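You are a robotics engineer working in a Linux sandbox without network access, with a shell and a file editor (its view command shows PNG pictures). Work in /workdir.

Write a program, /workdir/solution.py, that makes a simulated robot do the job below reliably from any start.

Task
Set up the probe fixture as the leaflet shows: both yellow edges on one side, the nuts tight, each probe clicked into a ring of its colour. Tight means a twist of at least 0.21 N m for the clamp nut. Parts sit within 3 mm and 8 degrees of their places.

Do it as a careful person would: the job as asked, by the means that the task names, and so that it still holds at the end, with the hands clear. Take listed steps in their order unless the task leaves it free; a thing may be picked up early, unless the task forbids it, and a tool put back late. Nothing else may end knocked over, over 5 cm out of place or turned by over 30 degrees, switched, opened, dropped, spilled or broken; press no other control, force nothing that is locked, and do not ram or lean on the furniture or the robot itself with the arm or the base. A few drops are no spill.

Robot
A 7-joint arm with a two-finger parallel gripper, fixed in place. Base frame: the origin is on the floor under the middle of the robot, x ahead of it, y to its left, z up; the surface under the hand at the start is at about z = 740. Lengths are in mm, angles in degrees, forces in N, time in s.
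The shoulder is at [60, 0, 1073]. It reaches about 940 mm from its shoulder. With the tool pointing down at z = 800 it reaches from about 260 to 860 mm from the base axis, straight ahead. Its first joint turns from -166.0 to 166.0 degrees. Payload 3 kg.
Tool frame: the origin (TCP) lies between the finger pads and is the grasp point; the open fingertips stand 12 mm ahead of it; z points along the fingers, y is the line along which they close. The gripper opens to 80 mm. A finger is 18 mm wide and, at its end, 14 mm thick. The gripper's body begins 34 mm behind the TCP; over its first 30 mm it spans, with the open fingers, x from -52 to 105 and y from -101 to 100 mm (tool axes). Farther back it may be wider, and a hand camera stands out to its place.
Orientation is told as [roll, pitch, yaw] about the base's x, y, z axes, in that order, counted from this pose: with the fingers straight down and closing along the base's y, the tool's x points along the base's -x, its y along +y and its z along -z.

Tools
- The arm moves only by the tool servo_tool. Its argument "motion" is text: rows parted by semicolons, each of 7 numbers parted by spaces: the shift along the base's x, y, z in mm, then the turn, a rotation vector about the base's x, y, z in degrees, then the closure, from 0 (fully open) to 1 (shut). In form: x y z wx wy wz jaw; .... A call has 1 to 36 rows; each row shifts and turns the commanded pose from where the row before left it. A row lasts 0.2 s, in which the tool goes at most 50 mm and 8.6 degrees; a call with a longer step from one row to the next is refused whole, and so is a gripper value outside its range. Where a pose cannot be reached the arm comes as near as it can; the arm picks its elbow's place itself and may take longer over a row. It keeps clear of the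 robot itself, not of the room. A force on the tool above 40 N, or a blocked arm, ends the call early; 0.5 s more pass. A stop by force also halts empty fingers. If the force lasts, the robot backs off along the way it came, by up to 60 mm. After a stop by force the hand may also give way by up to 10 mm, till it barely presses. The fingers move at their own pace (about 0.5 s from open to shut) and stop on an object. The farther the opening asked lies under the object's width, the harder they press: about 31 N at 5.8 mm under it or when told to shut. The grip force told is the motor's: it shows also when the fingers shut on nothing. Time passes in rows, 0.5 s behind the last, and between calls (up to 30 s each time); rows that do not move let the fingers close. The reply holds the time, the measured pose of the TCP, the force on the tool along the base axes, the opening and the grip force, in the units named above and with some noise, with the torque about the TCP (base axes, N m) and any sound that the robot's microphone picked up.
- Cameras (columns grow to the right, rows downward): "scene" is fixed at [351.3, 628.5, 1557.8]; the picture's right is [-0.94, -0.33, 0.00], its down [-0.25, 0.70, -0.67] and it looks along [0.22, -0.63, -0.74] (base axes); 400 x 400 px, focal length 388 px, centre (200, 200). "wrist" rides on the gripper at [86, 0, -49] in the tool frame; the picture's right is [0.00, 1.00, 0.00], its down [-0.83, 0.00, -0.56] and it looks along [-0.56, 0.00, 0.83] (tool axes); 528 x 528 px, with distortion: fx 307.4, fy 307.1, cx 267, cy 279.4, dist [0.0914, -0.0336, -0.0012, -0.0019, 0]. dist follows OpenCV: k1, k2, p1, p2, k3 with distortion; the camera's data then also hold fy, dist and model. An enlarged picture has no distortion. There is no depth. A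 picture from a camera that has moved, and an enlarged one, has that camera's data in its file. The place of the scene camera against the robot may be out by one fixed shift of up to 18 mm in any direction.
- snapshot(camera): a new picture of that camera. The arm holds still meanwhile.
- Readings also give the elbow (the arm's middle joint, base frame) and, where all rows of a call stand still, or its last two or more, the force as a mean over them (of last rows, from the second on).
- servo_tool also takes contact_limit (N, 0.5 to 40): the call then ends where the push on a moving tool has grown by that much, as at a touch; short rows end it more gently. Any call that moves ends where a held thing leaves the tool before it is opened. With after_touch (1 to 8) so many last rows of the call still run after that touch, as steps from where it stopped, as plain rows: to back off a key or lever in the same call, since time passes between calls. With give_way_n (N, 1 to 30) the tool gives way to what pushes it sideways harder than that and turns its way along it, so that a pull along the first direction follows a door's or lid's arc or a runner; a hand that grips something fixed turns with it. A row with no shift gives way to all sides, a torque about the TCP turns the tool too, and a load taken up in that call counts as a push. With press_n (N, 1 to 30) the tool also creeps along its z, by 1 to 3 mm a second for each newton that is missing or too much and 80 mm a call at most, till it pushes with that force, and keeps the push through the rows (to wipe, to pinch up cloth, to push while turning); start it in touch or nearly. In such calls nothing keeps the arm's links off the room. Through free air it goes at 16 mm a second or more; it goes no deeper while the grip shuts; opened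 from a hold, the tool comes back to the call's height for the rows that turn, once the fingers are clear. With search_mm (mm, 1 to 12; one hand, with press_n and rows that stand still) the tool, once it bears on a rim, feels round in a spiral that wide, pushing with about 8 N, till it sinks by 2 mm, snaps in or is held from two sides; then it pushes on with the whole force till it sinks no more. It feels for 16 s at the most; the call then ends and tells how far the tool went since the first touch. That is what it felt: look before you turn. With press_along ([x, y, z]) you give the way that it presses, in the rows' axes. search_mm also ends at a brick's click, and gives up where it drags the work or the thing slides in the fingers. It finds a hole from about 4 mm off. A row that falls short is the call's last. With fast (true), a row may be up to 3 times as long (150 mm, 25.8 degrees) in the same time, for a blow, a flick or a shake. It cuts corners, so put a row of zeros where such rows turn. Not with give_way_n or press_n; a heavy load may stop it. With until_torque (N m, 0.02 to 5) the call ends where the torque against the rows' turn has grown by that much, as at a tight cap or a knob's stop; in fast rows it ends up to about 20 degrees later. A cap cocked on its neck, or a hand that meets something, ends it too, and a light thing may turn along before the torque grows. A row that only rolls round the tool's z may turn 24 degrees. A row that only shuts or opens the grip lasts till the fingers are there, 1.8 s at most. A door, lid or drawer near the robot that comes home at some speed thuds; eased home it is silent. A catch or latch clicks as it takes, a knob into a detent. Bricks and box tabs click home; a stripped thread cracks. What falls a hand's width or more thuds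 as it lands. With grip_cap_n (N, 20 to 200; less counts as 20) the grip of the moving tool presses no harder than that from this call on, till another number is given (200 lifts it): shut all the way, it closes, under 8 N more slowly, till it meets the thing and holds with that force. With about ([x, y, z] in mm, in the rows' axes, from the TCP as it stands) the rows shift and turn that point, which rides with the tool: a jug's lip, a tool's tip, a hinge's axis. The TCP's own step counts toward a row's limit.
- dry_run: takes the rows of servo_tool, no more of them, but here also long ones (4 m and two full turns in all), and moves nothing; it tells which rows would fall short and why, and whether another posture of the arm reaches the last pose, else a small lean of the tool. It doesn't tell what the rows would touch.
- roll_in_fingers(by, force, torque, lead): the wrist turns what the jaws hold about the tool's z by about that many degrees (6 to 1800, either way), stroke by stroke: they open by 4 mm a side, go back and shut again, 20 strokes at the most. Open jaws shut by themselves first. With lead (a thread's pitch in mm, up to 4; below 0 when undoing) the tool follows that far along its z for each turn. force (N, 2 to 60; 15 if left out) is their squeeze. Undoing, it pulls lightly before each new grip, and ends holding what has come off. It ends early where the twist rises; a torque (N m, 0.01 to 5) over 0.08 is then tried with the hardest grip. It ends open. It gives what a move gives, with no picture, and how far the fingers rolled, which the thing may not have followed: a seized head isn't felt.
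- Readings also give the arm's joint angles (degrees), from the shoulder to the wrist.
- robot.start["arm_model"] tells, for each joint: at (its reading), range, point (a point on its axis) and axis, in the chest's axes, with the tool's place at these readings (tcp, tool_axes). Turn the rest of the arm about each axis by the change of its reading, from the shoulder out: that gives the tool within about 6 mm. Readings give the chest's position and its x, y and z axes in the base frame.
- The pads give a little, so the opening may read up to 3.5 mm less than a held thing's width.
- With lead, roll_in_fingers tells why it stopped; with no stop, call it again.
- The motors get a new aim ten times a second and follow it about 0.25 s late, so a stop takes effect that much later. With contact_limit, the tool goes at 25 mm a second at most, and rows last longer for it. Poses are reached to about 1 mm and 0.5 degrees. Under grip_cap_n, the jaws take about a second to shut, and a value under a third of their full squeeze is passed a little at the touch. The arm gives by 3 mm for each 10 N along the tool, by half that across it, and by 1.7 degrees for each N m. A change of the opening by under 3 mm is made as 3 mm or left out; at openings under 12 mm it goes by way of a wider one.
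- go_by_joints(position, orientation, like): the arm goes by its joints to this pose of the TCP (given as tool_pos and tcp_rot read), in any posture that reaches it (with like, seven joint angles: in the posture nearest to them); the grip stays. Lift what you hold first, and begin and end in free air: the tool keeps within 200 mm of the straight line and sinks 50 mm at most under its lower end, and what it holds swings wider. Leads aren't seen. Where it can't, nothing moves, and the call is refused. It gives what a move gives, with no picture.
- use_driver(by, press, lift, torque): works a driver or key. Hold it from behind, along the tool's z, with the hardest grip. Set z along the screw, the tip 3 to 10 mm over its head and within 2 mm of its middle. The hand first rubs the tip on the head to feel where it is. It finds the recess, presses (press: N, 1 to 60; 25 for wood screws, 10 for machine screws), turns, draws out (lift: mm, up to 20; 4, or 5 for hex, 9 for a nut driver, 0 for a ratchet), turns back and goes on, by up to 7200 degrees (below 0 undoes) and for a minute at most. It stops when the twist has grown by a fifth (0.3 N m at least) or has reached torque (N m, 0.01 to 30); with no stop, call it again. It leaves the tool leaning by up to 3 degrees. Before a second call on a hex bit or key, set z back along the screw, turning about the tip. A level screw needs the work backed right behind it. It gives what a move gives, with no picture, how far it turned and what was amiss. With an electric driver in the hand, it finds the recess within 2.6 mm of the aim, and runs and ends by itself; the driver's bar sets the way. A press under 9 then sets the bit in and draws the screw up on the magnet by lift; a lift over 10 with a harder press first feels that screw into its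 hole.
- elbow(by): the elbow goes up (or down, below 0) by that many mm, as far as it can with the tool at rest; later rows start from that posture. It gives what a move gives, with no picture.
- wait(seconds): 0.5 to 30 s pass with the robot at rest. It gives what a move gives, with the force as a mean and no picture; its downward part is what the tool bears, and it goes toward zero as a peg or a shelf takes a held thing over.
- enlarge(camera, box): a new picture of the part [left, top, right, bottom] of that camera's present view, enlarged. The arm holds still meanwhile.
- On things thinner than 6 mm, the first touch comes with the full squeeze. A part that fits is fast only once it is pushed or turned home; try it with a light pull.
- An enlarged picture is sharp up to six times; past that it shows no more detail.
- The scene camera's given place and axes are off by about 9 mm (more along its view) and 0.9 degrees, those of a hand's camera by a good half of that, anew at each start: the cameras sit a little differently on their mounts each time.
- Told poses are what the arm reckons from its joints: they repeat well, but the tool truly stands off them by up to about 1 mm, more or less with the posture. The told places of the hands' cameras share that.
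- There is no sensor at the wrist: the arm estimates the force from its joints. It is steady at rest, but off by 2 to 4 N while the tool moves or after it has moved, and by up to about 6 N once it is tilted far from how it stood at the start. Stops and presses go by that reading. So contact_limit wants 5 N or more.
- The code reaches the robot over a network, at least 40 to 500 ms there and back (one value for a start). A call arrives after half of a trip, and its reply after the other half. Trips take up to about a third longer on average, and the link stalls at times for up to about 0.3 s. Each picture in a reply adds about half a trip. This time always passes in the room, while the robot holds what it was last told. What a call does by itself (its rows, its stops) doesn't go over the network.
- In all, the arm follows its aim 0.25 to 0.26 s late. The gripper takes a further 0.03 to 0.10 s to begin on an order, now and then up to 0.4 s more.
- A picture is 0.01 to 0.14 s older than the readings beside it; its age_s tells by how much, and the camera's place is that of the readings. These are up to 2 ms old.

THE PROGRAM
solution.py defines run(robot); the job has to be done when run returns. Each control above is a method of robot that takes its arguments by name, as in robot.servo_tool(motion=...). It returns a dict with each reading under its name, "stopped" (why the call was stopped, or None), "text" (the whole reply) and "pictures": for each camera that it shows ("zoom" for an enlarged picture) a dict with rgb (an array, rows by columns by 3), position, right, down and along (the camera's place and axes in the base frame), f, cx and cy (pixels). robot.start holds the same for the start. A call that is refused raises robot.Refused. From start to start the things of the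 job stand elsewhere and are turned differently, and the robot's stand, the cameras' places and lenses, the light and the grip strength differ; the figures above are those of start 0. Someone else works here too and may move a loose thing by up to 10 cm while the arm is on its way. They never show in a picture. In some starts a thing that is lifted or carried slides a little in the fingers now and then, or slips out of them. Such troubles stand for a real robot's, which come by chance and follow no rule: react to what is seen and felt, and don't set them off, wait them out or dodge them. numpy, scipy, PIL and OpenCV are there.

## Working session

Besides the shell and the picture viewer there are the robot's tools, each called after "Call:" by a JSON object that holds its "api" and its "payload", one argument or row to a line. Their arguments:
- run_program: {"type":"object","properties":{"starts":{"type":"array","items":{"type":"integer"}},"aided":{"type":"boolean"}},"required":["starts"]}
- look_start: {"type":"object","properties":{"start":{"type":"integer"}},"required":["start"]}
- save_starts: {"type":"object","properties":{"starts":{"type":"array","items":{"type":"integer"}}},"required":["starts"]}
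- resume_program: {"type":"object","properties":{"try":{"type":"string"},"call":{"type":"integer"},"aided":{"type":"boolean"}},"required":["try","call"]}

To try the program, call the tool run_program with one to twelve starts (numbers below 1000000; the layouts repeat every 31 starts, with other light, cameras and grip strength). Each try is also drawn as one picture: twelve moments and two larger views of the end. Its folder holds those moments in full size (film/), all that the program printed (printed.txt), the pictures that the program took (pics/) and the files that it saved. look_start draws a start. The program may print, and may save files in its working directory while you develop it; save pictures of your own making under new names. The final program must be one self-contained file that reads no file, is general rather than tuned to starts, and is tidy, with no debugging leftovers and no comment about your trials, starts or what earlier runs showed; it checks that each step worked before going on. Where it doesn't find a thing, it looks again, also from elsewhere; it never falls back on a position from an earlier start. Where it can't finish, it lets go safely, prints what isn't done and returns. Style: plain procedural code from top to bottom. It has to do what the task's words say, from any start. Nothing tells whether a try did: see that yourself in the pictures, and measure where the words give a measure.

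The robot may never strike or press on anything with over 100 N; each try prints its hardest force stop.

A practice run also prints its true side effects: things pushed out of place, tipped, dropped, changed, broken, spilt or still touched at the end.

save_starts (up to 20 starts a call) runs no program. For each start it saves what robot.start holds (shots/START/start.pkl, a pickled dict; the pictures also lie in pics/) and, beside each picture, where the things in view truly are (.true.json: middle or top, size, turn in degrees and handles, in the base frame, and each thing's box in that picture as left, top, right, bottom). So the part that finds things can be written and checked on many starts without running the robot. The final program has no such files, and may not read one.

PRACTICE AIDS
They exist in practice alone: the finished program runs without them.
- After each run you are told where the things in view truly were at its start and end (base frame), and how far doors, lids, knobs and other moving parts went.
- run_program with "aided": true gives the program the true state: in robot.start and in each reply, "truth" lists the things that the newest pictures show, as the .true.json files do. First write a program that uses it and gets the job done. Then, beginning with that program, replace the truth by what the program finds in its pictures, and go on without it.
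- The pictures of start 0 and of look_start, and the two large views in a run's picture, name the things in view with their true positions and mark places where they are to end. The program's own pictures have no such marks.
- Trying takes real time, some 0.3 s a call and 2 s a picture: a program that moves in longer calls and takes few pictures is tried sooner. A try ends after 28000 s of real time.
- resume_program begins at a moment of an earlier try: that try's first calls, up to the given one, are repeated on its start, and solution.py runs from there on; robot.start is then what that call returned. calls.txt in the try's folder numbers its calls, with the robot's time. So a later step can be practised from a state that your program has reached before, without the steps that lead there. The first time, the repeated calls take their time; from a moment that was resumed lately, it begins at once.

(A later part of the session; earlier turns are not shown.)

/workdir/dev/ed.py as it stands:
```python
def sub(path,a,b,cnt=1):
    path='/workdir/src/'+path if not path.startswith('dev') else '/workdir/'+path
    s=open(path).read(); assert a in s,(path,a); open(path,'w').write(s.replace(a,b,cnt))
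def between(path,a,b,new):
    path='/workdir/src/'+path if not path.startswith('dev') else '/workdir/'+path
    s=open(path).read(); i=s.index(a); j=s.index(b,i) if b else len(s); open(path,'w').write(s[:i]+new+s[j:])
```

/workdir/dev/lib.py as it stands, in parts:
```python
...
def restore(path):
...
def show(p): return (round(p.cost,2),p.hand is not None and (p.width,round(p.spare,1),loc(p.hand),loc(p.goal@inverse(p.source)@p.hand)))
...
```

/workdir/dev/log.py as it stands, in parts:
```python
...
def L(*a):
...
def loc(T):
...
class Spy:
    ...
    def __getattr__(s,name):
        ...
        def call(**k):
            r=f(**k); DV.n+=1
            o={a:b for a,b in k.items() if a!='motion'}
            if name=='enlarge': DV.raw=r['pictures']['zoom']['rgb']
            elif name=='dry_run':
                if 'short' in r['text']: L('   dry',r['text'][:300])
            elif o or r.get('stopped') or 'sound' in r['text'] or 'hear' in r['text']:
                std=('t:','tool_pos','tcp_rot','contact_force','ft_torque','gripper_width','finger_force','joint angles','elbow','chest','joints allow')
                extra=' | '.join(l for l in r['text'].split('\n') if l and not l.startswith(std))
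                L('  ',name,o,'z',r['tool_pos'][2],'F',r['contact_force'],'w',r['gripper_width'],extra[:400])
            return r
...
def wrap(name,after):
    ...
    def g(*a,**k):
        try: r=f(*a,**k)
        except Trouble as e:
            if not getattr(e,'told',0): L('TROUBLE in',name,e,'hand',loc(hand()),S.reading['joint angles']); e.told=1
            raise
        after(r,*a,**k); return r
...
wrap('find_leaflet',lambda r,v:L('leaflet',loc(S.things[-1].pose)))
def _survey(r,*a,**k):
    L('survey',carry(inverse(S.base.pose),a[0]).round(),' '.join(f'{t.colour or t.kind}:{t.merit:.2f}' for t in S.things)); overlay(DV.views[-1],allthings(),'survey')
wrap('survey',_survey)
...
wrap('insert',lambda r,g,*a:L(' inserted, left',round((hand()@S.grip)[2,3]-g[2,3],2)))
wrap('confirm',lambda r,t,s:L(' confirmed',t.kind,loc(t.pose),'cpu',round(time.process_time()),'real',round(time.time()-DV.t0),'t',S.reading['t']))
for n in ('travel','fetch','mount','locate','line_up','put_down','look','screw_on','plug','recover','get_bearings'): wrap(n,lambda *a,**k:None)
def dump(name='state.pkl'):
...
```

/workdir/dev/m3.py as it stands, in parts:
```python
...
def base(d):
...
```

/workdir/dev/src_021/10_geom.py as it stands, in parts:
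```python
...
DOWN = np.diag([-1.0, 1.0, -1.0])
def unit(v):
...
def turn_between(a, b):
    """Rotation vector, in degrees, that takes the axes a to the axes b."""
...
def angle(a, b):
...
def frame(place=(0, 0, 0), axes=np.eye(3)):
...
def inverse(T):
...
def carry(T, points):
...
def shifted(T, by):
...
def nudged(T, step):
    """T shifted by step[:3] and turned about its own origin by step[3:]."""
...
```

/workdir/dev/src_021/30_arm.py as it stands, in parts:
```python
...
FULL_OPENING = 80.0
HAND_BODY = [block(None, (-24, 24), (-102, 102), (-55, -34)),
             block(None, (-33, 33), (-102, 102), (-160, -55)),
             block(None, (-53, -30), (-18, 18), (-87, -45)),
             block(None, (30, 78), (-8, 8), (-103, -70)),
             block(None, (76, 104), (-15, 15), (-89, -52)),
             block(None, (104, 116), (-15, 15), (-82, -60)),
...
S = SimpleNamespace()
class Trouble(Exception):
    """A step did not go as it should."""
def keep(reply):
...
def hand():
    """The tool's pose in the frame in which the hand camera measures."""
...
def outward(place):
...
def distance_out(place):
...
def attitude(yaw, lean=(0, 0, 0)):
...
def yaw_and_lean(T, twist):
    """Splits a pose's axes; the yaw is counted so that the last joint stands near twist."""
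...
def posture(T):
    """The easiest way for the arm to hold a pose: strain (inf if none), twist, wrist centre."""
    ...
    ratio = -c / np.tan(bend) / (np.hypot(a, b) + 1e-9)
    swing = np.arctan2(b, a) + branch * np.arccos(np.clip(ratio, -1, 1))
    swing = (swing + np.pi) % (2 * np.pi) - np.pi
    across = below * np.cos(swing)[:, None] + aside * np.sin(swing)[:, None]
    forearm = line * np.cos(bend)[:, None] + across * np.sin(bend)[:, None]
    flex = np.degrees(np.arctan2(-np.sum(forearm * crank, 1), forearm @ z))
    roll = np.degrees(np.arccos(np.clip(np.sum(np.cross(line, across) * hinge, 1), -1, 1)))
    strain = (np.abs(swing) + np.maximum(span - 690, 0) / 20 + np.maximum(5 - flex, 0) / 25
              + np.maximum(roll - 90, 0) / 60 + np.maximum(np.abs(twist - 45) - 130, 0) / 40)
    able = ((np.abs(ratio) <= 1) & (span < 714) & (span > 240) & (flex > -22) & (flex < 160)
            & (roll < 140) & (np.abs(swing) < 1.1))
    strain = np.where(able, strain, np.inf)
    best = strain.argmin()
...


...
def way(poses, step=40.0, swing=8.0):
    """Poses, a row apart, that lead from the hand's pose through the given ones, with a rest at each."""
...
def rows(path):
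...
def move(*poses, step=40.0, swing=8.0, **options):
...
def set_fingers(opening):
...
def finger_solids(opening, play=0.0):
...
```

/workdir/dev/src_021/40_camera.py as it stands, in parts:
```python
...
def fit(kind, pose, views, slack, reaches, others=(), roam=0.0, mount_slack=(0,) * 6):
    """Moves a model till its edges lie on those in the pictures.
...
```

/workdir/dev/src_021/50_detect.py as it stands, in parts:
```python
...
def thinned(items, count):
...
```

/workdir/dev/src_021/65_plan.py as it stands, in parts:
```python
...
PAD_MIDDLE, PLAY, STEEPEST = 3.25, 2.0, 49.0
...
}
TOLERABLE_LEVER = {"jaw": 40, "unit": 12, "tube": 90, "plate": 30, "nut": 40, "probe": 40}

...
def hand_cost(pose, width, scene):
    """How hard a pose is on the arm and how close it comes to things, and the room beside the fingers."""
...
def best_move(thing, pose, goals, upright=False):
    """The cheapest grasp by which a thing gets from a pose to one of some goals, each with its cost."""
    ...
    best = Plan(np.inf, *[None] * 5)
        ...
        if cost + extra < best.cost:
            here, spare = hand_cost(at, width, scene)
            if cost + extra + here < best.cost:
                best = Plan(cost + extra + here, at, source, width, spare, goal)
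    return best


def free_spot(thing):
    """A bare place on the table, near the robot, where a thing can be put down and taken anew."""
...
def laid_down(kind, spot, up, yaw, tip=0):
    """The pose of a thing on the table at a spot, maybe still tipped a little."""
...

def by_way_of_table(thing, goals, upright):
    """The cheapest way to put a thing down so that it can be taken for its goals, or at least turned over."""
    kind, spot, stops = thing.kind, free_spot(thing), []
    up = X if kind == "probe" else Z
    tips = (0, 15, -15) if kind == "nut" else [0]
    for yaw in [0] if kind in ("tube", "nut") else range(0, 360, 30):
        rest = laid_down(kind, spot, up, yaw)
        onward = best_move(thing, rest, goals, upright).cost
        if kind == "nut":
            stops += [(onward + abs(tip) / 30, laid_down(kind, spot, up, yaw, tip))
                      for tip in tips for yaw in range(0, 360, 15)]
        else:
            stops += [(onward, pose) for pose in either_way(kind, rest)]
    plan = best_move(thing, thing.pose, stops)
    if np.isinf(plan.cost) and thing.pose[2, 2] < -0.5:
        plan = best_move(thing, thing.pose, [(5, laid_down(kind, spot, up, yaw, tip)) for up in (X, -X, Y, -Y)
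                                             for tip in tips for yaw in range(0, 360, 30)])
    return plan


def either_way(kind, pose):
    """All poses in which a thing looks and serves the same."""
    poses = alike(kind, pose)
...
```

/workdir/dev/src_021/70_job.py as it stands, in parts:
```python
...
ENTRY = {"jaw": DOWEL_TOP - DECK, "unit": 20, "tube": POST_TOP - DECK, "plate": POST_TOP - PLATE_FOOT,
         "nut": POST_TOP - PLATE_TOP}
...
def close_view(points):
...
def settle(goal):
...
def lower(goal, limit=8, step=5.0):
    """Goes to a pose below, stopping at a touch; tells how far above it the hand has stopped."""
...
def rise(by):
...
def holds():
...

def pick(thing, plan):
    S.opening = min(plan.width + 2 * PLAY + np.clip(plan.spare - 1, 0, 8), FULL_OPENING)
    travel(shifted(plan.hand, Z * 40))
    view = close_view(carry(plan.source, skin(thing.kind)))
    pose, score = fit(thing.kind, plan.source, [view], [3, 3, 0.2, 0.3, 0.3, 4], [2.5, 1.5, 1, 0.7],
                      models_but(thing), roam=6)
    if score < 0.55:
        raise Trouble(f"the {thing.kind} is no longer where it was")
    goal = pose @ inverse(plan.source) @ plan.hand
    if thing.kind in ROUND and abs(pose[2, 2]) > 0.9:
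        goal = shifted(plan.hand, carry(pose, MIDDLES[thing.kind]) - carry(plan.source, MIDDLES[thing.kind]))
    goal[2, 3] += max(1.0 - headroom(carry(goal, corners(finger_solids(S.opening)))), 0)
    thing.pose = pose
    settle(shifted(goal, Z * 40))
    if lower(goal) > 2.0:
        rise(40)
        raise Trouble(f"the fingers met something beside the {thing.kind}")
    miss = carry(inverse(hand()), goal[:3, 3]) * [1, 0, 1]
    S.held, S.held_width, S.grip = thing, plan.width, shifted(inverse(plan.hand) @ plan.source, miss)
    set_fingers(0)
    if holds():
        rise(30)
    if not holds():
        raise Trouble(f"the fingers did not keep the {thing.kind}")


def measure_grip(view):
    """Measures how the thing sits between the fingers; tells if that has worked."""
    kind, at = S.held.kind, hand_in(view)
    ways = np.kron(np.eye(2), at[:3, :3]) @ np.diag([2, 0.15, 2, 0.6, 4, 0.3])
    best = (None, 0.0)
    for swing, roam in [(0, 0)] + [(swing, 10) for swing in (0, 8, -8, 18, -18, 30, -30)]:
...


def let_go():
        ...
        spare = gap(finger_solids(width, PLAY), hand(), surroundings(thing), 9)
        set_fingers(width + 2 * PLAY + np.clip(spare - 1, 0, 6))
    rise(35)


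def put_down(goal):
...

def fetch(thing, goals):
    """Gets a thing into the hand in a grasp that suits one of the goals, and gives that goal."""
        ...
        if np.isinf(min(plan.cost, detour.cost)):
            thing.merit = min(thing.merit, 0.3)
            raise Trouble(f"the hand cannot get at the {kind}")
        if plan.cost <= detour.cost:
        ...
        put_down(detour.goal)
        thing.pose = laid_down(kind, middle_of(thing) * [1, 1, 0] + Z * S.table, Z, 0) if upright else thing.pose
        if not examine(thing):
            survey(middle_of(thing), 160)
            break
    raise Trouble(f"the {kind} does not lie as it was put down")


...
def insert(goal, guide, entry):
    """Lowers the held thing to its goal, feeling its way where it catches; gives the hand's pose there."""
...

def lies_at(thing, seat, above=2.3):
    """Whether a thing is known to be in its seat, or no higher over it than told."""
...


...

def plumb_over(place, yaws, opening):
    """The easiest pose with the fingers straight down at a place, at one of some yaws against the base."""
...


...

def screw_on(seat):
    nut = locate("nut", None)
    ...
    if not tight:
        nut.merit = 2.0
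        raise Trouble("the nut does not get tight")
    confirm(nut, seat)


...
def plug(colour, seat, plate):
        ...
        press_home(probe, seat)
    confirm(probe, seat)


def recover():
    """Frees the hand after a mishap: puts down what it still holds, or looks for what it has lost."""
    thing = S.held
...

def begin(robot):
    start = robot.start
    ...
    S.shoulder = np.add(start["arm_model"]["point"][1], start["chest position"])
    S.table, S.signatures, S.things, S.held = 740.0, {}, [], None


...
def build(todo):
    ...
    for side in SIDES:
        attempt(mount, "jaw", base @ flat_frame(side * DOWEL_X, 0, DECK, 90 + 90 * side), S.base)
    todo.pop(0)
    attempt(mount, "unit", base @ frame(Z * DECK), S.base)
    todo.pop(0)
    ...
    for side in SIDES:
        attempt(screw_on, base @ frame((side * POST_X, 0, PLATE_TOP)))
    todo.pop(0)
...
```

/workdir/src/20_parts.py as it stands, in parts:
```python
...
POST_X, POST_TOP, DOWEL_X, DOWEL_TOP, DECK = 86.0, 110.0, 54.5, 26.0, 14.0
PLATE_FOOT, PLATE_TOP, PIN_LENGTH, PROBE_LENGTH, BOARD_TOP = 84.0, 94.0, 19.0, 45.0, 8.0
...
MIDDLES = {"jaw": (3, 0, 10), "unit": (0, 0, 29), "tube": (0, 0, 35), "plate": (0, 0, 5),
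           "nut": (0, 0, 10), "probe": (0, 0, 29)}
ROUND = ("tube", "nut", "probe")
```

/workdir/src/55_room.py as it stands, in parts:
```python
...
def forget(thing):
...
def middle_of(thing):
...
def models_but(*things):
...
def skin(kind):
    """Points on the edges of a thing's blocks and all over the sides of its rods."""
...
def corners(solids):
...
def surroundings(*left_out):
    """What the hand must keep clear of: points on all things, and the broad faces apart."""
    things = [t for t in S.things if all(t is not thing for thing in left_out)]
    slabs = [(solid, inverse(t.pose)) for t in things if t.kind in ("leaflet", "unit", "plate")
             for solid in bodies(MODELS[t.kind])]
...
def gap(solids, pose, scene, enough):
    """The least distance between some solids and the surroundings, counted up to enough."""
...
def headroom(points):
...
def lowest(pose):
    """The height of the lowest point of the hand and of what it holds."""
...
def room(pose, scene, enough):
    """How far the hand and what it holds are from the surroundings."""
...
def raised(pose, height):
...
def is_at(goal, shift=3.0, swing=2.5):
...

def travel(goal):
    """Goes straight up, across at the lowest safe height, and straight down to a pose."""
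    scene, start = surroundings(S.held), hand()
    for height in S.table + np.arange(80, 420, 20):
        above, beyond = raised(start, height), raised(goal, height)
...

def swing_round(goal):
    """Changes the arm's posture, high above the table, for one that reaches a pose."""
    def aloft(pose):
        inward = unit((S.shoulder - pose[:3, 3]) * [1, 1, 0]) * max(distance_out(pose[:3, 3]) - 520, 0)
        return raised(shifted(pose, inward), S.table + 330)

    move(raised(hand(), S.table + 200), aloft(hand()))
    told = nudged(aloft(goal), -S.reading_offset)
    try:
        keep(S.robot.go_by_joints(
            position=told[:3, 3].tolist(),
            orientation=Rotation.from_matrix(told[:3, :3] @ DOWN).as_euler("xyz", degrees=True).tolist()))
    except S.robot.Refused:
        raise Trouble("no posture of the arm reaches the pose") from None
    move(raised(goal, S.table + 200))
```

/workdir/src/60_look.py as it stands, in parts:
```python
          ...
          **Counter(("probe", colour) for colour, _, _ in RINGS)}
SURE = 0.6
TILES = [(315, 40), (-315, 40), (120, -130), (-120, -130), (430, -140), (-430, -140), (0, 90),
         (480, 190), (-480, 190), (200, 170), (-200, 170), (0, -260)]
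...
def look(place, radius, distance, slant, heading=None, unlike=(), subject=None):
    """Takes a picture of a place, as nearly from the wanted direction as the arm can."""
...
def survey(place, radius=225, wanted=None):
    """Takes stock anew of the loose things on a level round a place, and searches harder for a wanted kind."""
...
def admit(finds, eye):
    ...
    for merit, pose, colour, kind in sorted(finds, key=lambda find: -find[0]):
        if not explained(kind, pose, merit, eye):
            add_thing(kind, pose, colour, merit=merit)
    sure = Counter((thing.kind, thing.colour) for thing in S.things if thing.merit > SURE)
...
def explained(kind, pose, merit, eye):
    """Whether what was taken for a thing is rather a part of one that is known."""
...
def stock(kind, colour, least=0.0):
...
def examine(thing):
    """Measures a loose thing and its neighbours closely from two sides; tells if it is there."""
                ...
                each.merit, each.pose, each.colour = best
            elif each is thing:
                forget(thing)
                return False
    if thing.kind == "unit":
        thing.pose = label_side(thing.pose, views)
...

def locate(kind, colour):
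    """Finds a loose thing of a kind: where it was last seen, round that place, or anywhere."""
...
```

```bash
cd /workdir; python - <<'EOF'
exec(open('dev/ed.py').read())
sub('55_room.py','''    things = [t for t in S.things if all(t is not thing for thing in left_out)]
    slabs''','''    things = [t for t in S.things if t.merit > 0.55 and all(t is not thing for thing in left_out)]
    slabs''')
sub('55_room.py','''    scene, start = surroundings(S.held), hand()
''','''    if abs(S.reading["joint angles"][2]) > 85 and not S.held:
        swing_round(goal)
    scene, start = surroundings(S.held), hand()
''')
between('55_room.py','def swing_round',None,'''def swing_round(goal):
    """Changes the arm's posture, high above the table, for a plain one that reaches a pose."""
    def aloft(pose):
        inward = unit((S.shoulder - pose[:3, 3]) * [1, 1, 0]) * (distance_out(pose[:3, 3]) - 480)
        return frame(raised(shifted(pose, inward), S.table + 300)[:3, 3], attitude(yaw_and_lean(pose, 0)[0]))

    move(raised(hand(), S.table + 220), aloft(hand()))
    told = nudged(aloft(goal), -S.reading_offset)
    keep(S.robot.go_by_joints(
        position=told[:3, 3].tolist(), like=[outward(goal[:3, 3]), 5, 0, 115, 0, 60, -float(posture(goal)[1])],
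        orientation=Rotation.from_matrix(told[:3, :3] @ DOWN).as_euler("xyz", degrees=True).tolist()))


def standoff(pose, opening):
    """The shift by which the hand best leaves a pose: straight up, or back along the fingers."""
    scene, solids = surroundings(), HAND_BODY + finger_solids(opening)
    return max(Z * 40, pose[:3, 2] * -45, key=lambda by: min(
        gap(solids, shifted(pose, share * by + Z * up), scene, 1.5)
        for share, up in ((0.2, 0), (0.4, 0), (0.7, 0), (1, 0), (1, 20), (1, 40))))
''')
between('55_room.py','def travel','def swing_round','''def crossing(goal):
    """The poses that lead straight up, across at the lowest safe height, and straight down to a pose."""
    scene, start = surroundings(S.held), hand()
    for height in S.table + np.arange(80, 420, 20):
        above, beyond = raised(start, height), raised(goal, height)
        across = [pose for pose in way([above, beyond]) if np.abs(pose - start)[:2].max() > 0.01]
        if all(lowest(pose) > S.table + 85 and room(pose, scene, 20) >= 20 for pose in across):
            return above, beyond, goal
    raise Trouble("there is no free way for the hand")


def travel(goal):
    poses = crossing(goal)
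    contorted = abs(S.reading["joint angles"][2]) > 85 and not S.held
    if contorted or "short" in S.robot.dry_run(motion=rows(thinned(np.array(way(poses)), 37)))["text"]:
        swing_round(goal)
        poses = crossing(goal)
    move(*poses)
    if not is_at(goal):
        raise Trouble("the arm did not get to its pose")


''')
sub('30_arm.py','''np.maximum(np.abs(twist - 45) - 130, 0) / 40)''','''np.maximum(np.abs(twist - 45) - 130, 0) / 40
              + np.maximum(330 - np.linalg.norm((wrist - S.shoulder)[:, :2], axis=1), 0) / 150)''')
sub('60_look.py','''            elif each is thing:
                forget(thing)
                return False
''','''            elif each is thing or each.merit < SURE:
                S.duds.append((each.kind, middle_of(each)))
                forget(each)
                if each is thing:
                    return False
''')
sub('60_look.py','''        if not explained(kind, pose, merit, eye):
            add_thing''','''        dud = any(k == kind and np.linalg.norm(place - carry(pose, MIDDLES[kind])) < 12 for k, place in S.duds)
        if not (dud and merit < 0.75) and not explained(kind, pose, merit, eye):
            add_thing''')
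between('60_look.py','def locate',None,'''def search_plan(near):
    """Where to survey for a thing, nearest places first, and how widely."""
    tiles = sorted(carry(S.base.pose, [(x, y, 0) for x, y in TILES]), key=lambda tile: np.linalg.norm(tile - near))
    tops = [carry(t.pose, (0, 0, PLATE_TOP - PLATE_FOOT)) for t in S.things if t.kind == "plate" and not t.loose]
    return ([(near * [1, 1, 0] + Z * S.table, 160)] + [(top, 130) for top in tops]
            + [(tile, radius) for radius in (225, 160) for tile in tiles])


def locate(kind, colour, near=None, but=()):
    """Finds a loose thing of a kind: where it was last seen, round that place, or anywhere."""
    kit = carry(S.base.pose, (*TILES[kind not in ("nut", "probe")], 0))
    places = search_plan(kit if near is None else near)
    for _ in range(80):
        known = [t for t in stock(kind, colour) if all(t is not other for other in but)]
        if known:
            thing, place = known[0], middle_of(known[0])
            trusted = thing.merit > SURE
            if examine(thing) and thing.colour == colour:
                return thing
            if trusted:
                survey(*search_plan(place)[0], kind)
        elif places:
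            survey(*places.pop(0), kind)
        else:
            break
    S.duds = []
    raise Trouble(f"no {colour + ' ' if colour else ''}{kind} is to be seen")
''')
sub('65_plan.py','''            here, spare = hand_cost(at, width, scene)
''','''            here, spare = hand_cost(at, width, scene)
            here += 2 * sum(np.linalg.norm(at[:3, 3] - failed[:3, 3]) < 10 and angle(at[:3, 2], failed[:3, 2]) < 15
                            and abs(at[:3, 1] @ failed[:3, 1]) > 0.9 for failed in S.failed_grasps)
''')
between('65_plan.py','def by_way_of_table','def either_way','''def by_way_of_table(thing, goals, upright):
    """The cheapest way to put a thing down so that it is a step nearer to being taken for its goals."""
    kind, spot = thing.kind, free_spot(thing)
    for ups in TURNINGS[kind]:
        stops = []
        for up in ups:
            on_end = kind in ROUND and abs(up[2]) == 1
            for yaw in range(0, 1 if on_end else 360, 30):
                rest = laid_down(kind, spot, up, yaw)
                onward = best_move(thing, rest, goals, upright).cost
                stops += [(onward, pose) for pose in either_way(kind, rest)]
                if kind == "nut" and on_end:
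                    stops += [(onward + 0.5, laid_down(kind, spot, up, spin, tip))
                              for tip in (15, -15) for spin in range(0, 360, 15)]
        goals, upright = [stop for stop in stops if np.isfinite(stop[0])], False
        plan = best_move(thing, thing.pose, goals)
        if np.isfinite(plan.cost):
            break
    return plan


''')
sub('65_plan.py','''TOLERABLE_LEVER''','''# The directions that are up as a thing lies on the table, by how many more times it has to be put down.
TURNINGS = {"jaw": [[Z], [X, -X, Y]], "unit": [[Z], [X, -X], [Y, -Y, -Z]], "tube": [[Z], [X]], "plate": [[Z]],
            "nut": [[Z], [X], [-Z]], "probe": [[X]]}
TOLERABLE_LEVER''')
between('70_job.py','def pick(','def measure_grip','''def pick(thing, plan):
    S.opening = min(plan.width + 2 * PLAY + np.clip(plan.spare - 1, 0, 8), FULL_OPENING)
    back = standoff(plan.hand, S.opening)
    travel(shifted(plan.hand, back))
    view = close_view(carry(plan.source, skin(thing.kind)))
    pose, score = fit(thing.kind, plan.source, [view], [3, 3, 0.2, 0.3, 0.3, 4], [2.5, 1.5, 1, 0.7],
                      models_but(thing), roam=6)
    S.failed_grasps.append(plan.hand)
    if score < 0.45:
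        raise Trouble(f"the {thing.kind} is no longer where it was")
    goal = pose @ inverse(plan.source) @ plan.hand
    if thing.kind in ROUND and abs(pose[2, 2]) > 0.9:
        goal = shifted(plan.hand, carry(pose, MIDDLES[thing.kind]) - carry(plan.source, MIDDLES[thing.kind]))
    goal[2, 3] += max(1.0 - headroom(carry(goal, corners(finger_solids(S.opening)))), 0)
    thing.pose = pose
    settle(shifted(goal, back))
    if lower(goal) > 2.0:
        move(shifted(goal, back), step=15)
        survey(*search_plan(middle_of(thing))[0])
        raise Trouble(f"the fingers met something beside the {thing.kind}")
    miss = carry(inverse(hand()), goal[:3, 3]) * [1, 0, 1]
    S.held, S.held_width, S.grip = thing, plan.width, shifted(inverse(plan.hand) @ plan.source, miss)
    set_fingers(0)
    if holds():
        rise(30)
    if not holds():
        raise Trouble(f"the fingers did not keep the {thing.kind}")
    S.failed_grasps.pop()


''')
sub('70_job.py','''        set_fingers(width + 2 * PLAY + np.clip(spare - 1, 0, 6))
    rise(35)
''','''        set_fingers(width + 2 * PLAY + np.clip(spare - 1, 0, 6))
    move(shifted(hand(), standoff(hand(), S.opening)), step=15)
''')
sub('70_job.py','''            thing.merit = min(thing.merit, 0.3)
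''','''            thing.merit = SURE + 0.01
            S.things = [other for other in S.things if other.merit > SURE]
''')
sub('70_job.py','''        thing.pose = laid_down(kind, middle_of(thing) * [1, 1, 0] + Z * S.table, Z, 0) if upright else thing.pose
        if not examine(thing):
            survey(middle_of(thing), 160)
            break
    raise Trouble(f"the {kind} does not lie as it was put down")
''','''        if not examine(thing):
            find_again(thing)
            break
    raise Trouble(f"the {kind} does not lie as it was put down")
''')
sub('70_job.py','def fetch(','''def find_again(thing):
    """Seeks a thing that has got away, and makes it the next of its kind to be dealt with."""
    forget(thing)
    locate(thing.kind, thing.colour, middle_of(thing), stock(thing.kind, thing.colour, SURE)).merit = URGENT


def fetch(''')
between('70_job.py','def lies_at','def plumb_over','''def as_it_lies(thing, seat):
    return min(either_way(thing.kind, seat), key=lambda pose: np.linalg.norm(turn_between(thing.pose, pose)))


def lies_at(thing, seat, above=2.3):
    """Whether a thing is known to be in its seat, or no higher over it than told."""
    seat = as_it_lies(thing, seat)
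    off = middle_of(thing) - carry(seat, MIDDLES[thing.kind])
    askew = max(angle(thing.pose[:3, k], seat[:3, k]) for k in ([2] if thing.kind in ROUND else [0, 2]))
    return np.hypot(*off[:2]) < 2.5 and -5 < off[2] < above and askew < 5


def confirm(thing, seat, guide):
    """Looks whether a thing sits where it belongs; if not, it is the next to be dealt with again."""
    seat = as_it_lies(thing, seat)
    size = np.linalg.norm(skin(thing.kind) - MIDDLES[thing.kind], axis=1).max()
    view = look(middle_of(thing), size + 15, 170 + size, 32, subject=thing)
    seen, score = fit(guide.kind, guide.pose, [view], [1, 1, 0.3, 0, 0, 0.2], [2.5, 1.5, 1, 0.7], models_but(guide))
    error = seen @ inverse(guide.pose) if score > 0.5 else np.eye(4)
    start = error @ shifted(seat, Z * (middle_of(thing) - carry(seat, MIDDLES[thing.kind]))[2])
    pose, score = fit(thing.kind, start, [view], [0.4, 0.4, 3, 2, 2, 1], [3, 2, 1.2, 0.8], models_but(thing))
    thing.pose = inverse(error) @ pose
    if score < 0.5 or not lies_at(thing, seat):
        thing.merit = URGENT
        raise Trouble(f"the {thing.kind} does not sit in its place")
    thing.pose, thing.loose, thing.merit = seat, False, 1.0


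def mount(kind, seat):
    thing = locate(kind, None)
    if not lies_at(thing, seat):
        insert(fetch(thing, [(0, pose) for pose in either_way(kind, seat)]), S.base, ENTRY[kind])
        let_go()
    confirm(thing, seat, S.base)
    return thing


''')
sub('70_job.py','def screw_on(seat):','def screw_on(seat, plate):')
sub('70_job.py','''        nut.merit = 2.0
        raise Trouble("the nut does not get tight")
    confirm(nut, seat)''','''        nut.merit = URGENT
        raise Trouble("the nut does not get tight")
    confirm(nut, seat, plate)''')
sub('70_job.py','    confirm(probe, seat)','    confirm(probe, seat, plate)')
between('70_job.py','def recover','def begin','''def set_down():
    """Puts down on the table whatever is still between the fingers, and opens them."""
    if S.held and S.opening == 0 and S.reading["gripper_width"] > 1:
        rise(30)
        pose = hand() @ S.grip
        pose = shifted(pose, free_spot(S.held) - carry(pose, MIDDLES[S.held.kind]) * [1, 1, 0])
        put_down(shifted(pose, Z * (S.table - carry(pose, skin(S.held.kind))[:, 2].min())))
    elif S.held:
        let_go()


def attempt(step, *arguments):
    """Takes a step, and after a mishap frees the hand, finds what it held, and takes the step anew."""
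    for left in range(6, -1, -1):
        try:
            thing = S.held
            if thing:
                set_down()
                find_again(thing)
            return step(*arguments)
        except (Trouble, S.robot.Refused) as mishap:
            if not left:
                raise Trouble(mishap) from None


''')
sub('70_job.py','''    S.table, S.signatures, S.things, S.held = 740.0, {}, [], None
''','''    S.table, S.signatures, S.things, S.held, S.duds, S.failed_grasps = 740.0, {}, [], None, [], []
''')
sub('70_job.py',', S.base)\n    todo.pop(0)',')\n    todo.pop(0)',10)
sub('70_job.py','base @ frame((side * POST_X, 0, PLATE_TOP)))','base @ frame((side * POST_X, 0, PLATE_TOP)), plate)')
sub('70_job.py','''        recover()
    except Trouble:''','''        set_down()
    except (Trouble, S.robot.Refused):''')
sub('60_look.py','SURE = 0.6\n','SURE, URGENT = 0.6, 2.0\n')
sub('dev/log.py',"'recover',","'set_down',")
sub('dev/log.py',"lambda r,t,s:L(' confirmed'","lambda r,t,s,g:L(' confirmed'")
sub('dev/log.py',"def _survey(r,*a,**k):\n    L('survey',carry(inverse(S.base.pose),a[0]).round(),' '.join(f'{t.colour or t.kind}:{t.merit:.2f}' for t in S.things))","def _survey(r,*a,**k):\n    L('survey',carry(inverse(S.base.pose),a[0]).round(),*a[1:],' '.join(f'{t.colour or t.kind}:{100*t.merit:.0f}' for t in S.things if t.loose))")
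sub('dev/log.py',"if name=='enlarge':","if name=='go_by_joints': L('   joints',k['like'],r['joint angles'],r['stopped'])\n            elif name=='enlarge':")
sub('dev/log.py',"except Trouble as e:","except (Trouble,S.robot.Refused) as e:")
EOF
grep -n "attempt(" src/70_job.py; python dev/build.py dev/log.py
cat > dev/t17.py <<'EOF'
exec(open('/workdir/dev/lib.py').read())
restore('runs/021_start0/end.pkl'); B=S.base.pose; S.failed_grasps=[]
def chain(th,goals):
    up=th.kind=='nut'
    for k in range(5):
        t=time.time(); p=best_move(th,th.pose,goals,up); d=by_way_of_table(th,goals,up) if p.cost>(6 if k else 3.2) else p
        q=p if p.cost<=d.cost else d
        print('  ','direct' if q is p else 'via',show(q),round(time.time()-t,1),'s')
        if q is p or q.hand is None: break
        th.pose=q.goal
        if th.kind=='nut' and abs(th.pose[2,2])>.9: th.pose=laid_down('nut',middle_of(th)*[1,1,0]+Z*S.table,Z*np.sign(th.pose[2,2]),0)
th=stock('nut',None)[0]; print(loc(th.pose))
G=[(0,p) for p in either_way('nut',B@frame((86,0,94)))]
chain(th,G)
th.pose=laid_down('nut',carry(B,(250,100,8)),-Z,0); print('upside'); chain(th,G)
S.things=[t for t in S.things if t.kind not in('plate','tube','nut')]
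u=[t for t in S.things if t.kind=='unit'][0]; u.loose=True
for up in (X,Y,-Z):
    u.pose=laid_down('unit',carry(B,(-300,0,8)),up,40); print('unit',up); chain(u,[(0,B@frame(Z*14))])
forget(u); j=[t for t in S.things if t.kind=='jaw'][0]; seat=j.pose; j.loose=True
for up in (X,-X,Y):
    j.pose=laid_down('jaw',carry(B,(-300,0,8)),up,40); print('jaw',up); chain(j,[(0,p) for p in either_way('jaw',seat)])
EOF
python dev/t17.py
```

```text
285:def attempt(step, *arguments):
316:    attempt(get_bearings)
319:        attempt(mount, "jaw", base @ flat_frame(side * DOWEL_X, 0, DECK, 90 + 90 * side))
321:    attempt(mount, "unit", base @ frame(Z * DECK))
324:        attempt(mount, "tube", base @ frame((side * POST_X, 0, DECK)))
326:    plate = attempt(mount, "plate", base @ frame(Z * PLATE_FOOT))
329:        attempt(screw_on, base @ frame((side * POST_X, 0, PLATE_TOP)), plate)
332:        attempt(plug, colour, plate.pose @ frame((x, y, PLATE_TOP - PLATE_FOOT - PIN_LENGTH)), plate)
1778 lines
[184.  114.1  13.4] z[-0.91 -0.42 -0.03] yaw5
   via (np.float64(5.66), (28, np.float64(1.0), '[171.3 108.1  20.8] z[ 0.02  0.01 -1.  ] yaw-155', '[  81.9 -138.4   21.6] z[-0. -0. -1.] yaw-60')) 11.2 s
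   via (np.float64(3.88), (28, 9, '[  83.1 -140.5   16.2] z[-0.35  0.61 -0.71] yaw120', '[  80.6 -135.2   18.5] z[-0.48  0.13 -0.87] yaw-15')) 1.3 s
   direct (np.float64(0.58), (28, 9, '[  80.  -135.    17.2] z[ 0.  0. -1.] yaw60', '[ 86.    0.  111.2] z[ 0.  0. -1.] yaw-60')) 0.4 s
upside
   direct (inf, False) 13.1 s
unit [1. 0. 0.]
   via (np.float64(6.63), (55.5, 9, '[-288.3  -14.    65.6] z[-0.45  0.54 -0.71] yaw-50', '[  67.6 -127.8   47.3] z[ 0.61 -0.36 -0.71] yaw-30')) 2.4 s
   direct (np.float64(1.72), (55.5, 9, '[  79.6 -134.8   48.2] z[ 0.11 -0.07 -0.99] yaw-30', '[ 0.4  0.  62.2] z[-0.13 -0.   -0.99] yaw180')) 0.1 s
unit [0. 1. 0.]
   via (np.float64(11.7), (58, 9, '[-324.8  -20.7   53.8] z[ 0.54  0.45 -0.71] yaw40', '[  89.2 -119.2   75.6] z[-0.36 -0.61 -0.71] yaw60')) 15.6 s
   via (np.float64(5.63), (55.5, 9, '[  95.8 -144.2   57.6] z[-0.61  0.36 -0.71] yaw-30', '[  67.6 -127.8   47.3] z[ 0.61 -0.36 -0.71] yaw-30')) 3.1 s
   direct (np.float64(1.72), (55.5, 9, '[  80.4 -135.2   48.2] z[-0.11  0.07 -0.99] yaw150', '[ 0.4  0.  62.2] z[-0.13 -0.   -0.99] yaw-180')) 0.1 s
unit [-0. -0. -1.]
   via (np.float64(12.95), (55.5, 9, '[-279.3  -24.8   57.7] z[-0.45  0.54 -0.71] yaw-50', '[  61.6 -124.3   75.6] z[ 0.61 -0.36 -0.71] yaw-30')) 14.1 s
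   via (np.float64(5.63), (55.5, 9, '[  95.8 -144.2   57.6] z[-0.61  0.36 -0.71] yaw-30', '[  67.6 -127.8   47.3] z[ 0.61 -0.36 -0.71] yaw-30')) 2.1 s
   direct (np.float64(1.72), (55.5, 9, '[  80.4 -135.2   48.2] z[-0.11  0.07 -0.99] yaw150', '[ 0.4  0.  62.2] z[-0.13 -0.   -0.99] yaw-180')) 0.1 s
jaw [1. 0. 0.]
   direct (inf, False) 29.9 s
jaw [-1. -0. -0.]
   direct (inf, False) 27.4 s
jaw [0. 1. 0.]
   direct (inf, False) 30.5 s
```

```bash
cd /workdir && ls && ls src dev && wc -l src/* && cat dev/build.py && cat dev/log.py
```

```text
b1.txt
dev
l0.png
l1.png
l2.png
m.png
m1.png
m2.png
mj-69.png
mj111.png
mn-65.png
mn115.png
mp.png
mq-133.png
mq47.png
mu.png
pics
runs
shots
solution.py
src
start0
dev:
D0.pkl
bench.py
build.py
cols.pkl
data1.py
data2.py
det.pkl
ed.py
lib.py
log.py
m1.py
m2.py
m3.py
m4.py
main1.py
main2.py
meas.py
mini.py
mont.py
r1.py
r2.py
r3.py
r4.py
r5.py
r6.py
refine.py
sim.py
src_021
t1.py
t10.py
t11.py
t12.py
t13.py
t14.py
t15.py
t16.py
t17.py
t2.py
t3.py
t4.py
t5.py
t6.py
t7.py
t8.py
t9.py

src:
00_head.py
10_geom.py
20_parts.py
30_arm.py
40_camera.py
50_detect.py
55_room.py
60_look.py
65_plan.py
70_job.py
   11 src/00_head.py
  166 src/10_geom.py
   55 src/20_parts.py
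  148 src/30_arm.py
  188 src/40_camera.py
  170 src/50_detect.py
  143 src/55_room.py
  287 src/60_look.py
  162 src/65_plan.py
  354 src/70_job.py
 1684 total
import sys,glob
mods=sorted(glob.glob('/workdir/src/*.py'))
s=''.join(open(m).read() for m in mods)
for extra in sys.argv[1:]: s+='\n\n'+open(extra).read()
open('/workdir/solution.py','w').write(s)
compile(s,'solution.py','exec')
print(len(s.splitlines()),'lines')
import pickle,time,sys,traceback
from PIL import Image
np.set_printoptions(suppress=True,precision=2,linewidth=200)
LOG=open('log.txt','w') if __name__!='offline' else sys.stdout
DV=SimpleNamespace(n=0,views=[],truth={},t0=time.time())
def L(*a):
    print(f'[{DV.n}]',*a,file=LOG); LOG.flush()
def loc(T):
    b=getattr(S,'base',None)
    Q=inverse(b.pose)@T if b else T
    return f'{Q[:3,3].round(1)} z{Q[:3,2].round(3)} yaw{bearing(Q[:3,0]):.1f}'
class Spy:
    def __init__(s,r): s.r=r; s.start=r.start; s.Refused=r.Refused
    def __getattr__(s,name):
        f=getattr(s.r,name)
        def call(**k):
            r=f(**k); DV.n+=1
            o={a:b for a,b in k.items() if a!='motion'}
            if name=='go_by_joints': L('   joints',k['like'],r['joint angles'],r['stopped'])
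            elif name=='enlarge': DV.raw=r['pictures']['zoom']['rgb']
            elif name=='dry_run':
                if 'short' in r['text']: L('   dry',r['text'][:300])
            elif o or r.get('stopped') or 'sound' in r['text'] or 'hear' in r['text']:
                std=('t:','tool_pos','tcp_rot','contact_force','ft_torque','gripper_width','finger_force','joint angles','elbow','chest','joints allow')
                extra=' | '.join(l for l in r['text'].split('\n') if l and not l.startswith(std))
                L('  ',name,o,'z',r['tool_pos'][2],'F',r['contact_force'],'w',r['gripper_width'],extra[:400])
            return r
        return call
def wrap(name,after):
    f=globals()[name]
    def g(*a,**k):
        try: r=f(*a,**k)
        except (Trouble,S.robot.Refused) as e:
            if not getattr(e,'told',0): L('TROUBLE in',name,e,'hand',loc(hand()),S.reading['joint angles']); e.told=1
            raise
        after(r,*a,**k); return r
    globals()[name]=g
def _take(v,*a,**k):
    v.raw=DV.raw; v.n=DV.n; DV.views.append(v)
wrap('take',_take)
def overlay(v,items,name):
    im=cv2.resize(v.raw,None,fx=1.5,fy=1.5,interpolation=cv2.INTER_CUBIC); eye=camera(v)[:3,3]
    for kind,pose in items:
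        p,_=visible_edges(MODELS[kind],carry(inverse(pose),eye),.6 if kind in MIDDLES else 2)
        for q in np.round((project(v,carry(pose,p))+.5)*1.5-.5).astype(int):
            if 0<=q[0]<792 and 0<=q[1]<792: im[q[1],q[0]]=(0,255,0)
    Image.fromarray(im).save(f'o{v.n:03d}_{name}.jpg',quality=90)
def allthings(): return [(t.kind,t.pose) for t in S.things if t.kind!='leaflet']
def _fit(r,kind,pose,views,*a,**k):
    who=sys._getframe(2).f_code.co_name
    if who in('judged','calibrate','find_base','find_board','<listcomp>'): return
    if who=='line_up': L(' guide',kind,(r[0][:3,3]-pose[:3,3]).round(2),round(r[1],2)); overlay(views[0],[(kind,r[0]),(S.held.kind,S.held.pose)],'insert'); return
    m=MIDDLES.get(kind,(0,0,0)); d=carry(r[0],m)-carry(pose,m); w=turn_between(pose,r[0])
    if who=='measure_grip': R=hand()[:3,:3]; d=d@R; w=w@R
    L(' fit',who,kind,round(r[1],2),'d',d.round(2),'w',w.round(1)); overlay(views[0],[(kind,r[0])],who)
wrap('fit',_fit)
wrap('calibrate',lambda r,b,o:L('calibrate',b.pose[:3,3].round(1),round(bearing(b.pose[:3,0]),2),S.mount_error[:3,3].round(1)))
wrap('find_leaflet',lambda r,v:L('leaflet',loc(S.things[-1].pose)))
def _survey(r,*a,**k):
    L('survey',carry(inverse(S.base.pose),a[0]).round(),*a[1:],' '.join(f'{t.colour or t.kind}:{100*t.merit:.0f}' for t in S.things if t.loose)); overlay(DV.views[-1],allthings(),'survey')
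wrap('survey',_survey)
def _ex(r,t):
    L('examine',t.kind,t.colour,r,round(t.merit,2),loc(t.pose))
    for v in DV.views[-2:]: overlay(v,allthings()+[(t.kind,t.pose)],'examine')
wrap('examine',_ex)
_pick=pick
def pick(thing,plan):
    L('pick',thing.kind,'cost',round(plan.cost,2),'w',plan.width,'spare',round(plan.spare,1),'hand',loc(plan.hand),'-> ',loc(plan.goal@inverse(plan.source)@plan.hand))
    return _pick(thing,plan)
wrap('pick',lambda r,*a:L(' picked w',S.reading['gripper_width'],'F',S.reading['contact_force'],S.reading['finger_force']))
wrap('settle',lambda r,g:L(' settle',(hand()[:3,3]-g[:3,3]).round(2),turn_between(g,hand()).round(2)))
wrap('insert',lambda r,g,*a:L(' inserted, left',round((hand()@S.grip)[2,3]-g[2,3],2)))
wrap('confirm',lambda r,t,s,g:L(' confirmed',t.kind,loc(t.pose),'cpu',round(time.process_time()),'real',round(time.time()-DV.t0),'t',S.reading['t']))
for n in ('travel','fetch','mount','locate','line_up','put_down','look','screw_on','plug','set_down','get_bearings'): wrap(n,lambda *a,**k:None)
def dump(name='state.pkl'):
    pickle.dump({k:v for k,v in vars(S).items() if k not in('robot','signatures')},open(name,'wb'))
def dump_views():
    pickle.dump(dict(views=[{**vars(v),'image':v.raw,'raw':None} for v in DV.views],D=S.mount_error),open('views.pkl','wb'))

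_attempt=attempt
def attempt(step,*a):
    r=_attempt(step,*a); dump(f's{DV.n:04d}.pkl'); L('== done',a[0] if a and isinstance(a[0],str) else 'nut' if a else 'bearings'); return r
def resume(robot,path):
    import os
    vars(S).update(pickle.load(open(path,'rb'))); S.robot=Spy(robot); S.signatures={}; S.reading=robot.start; S.opening=globals().get('OPENING',S.opening)
    DV.n=int(os.path.basename(path)[1:5])

_run=run
def run(robot):
    try: _run(Spy(robot)); L('END')
    except Exception: L(traceback.format_exc()); print(traceback.format_exc()[-600:])
    dump('end.pkl'); dump_views()
```

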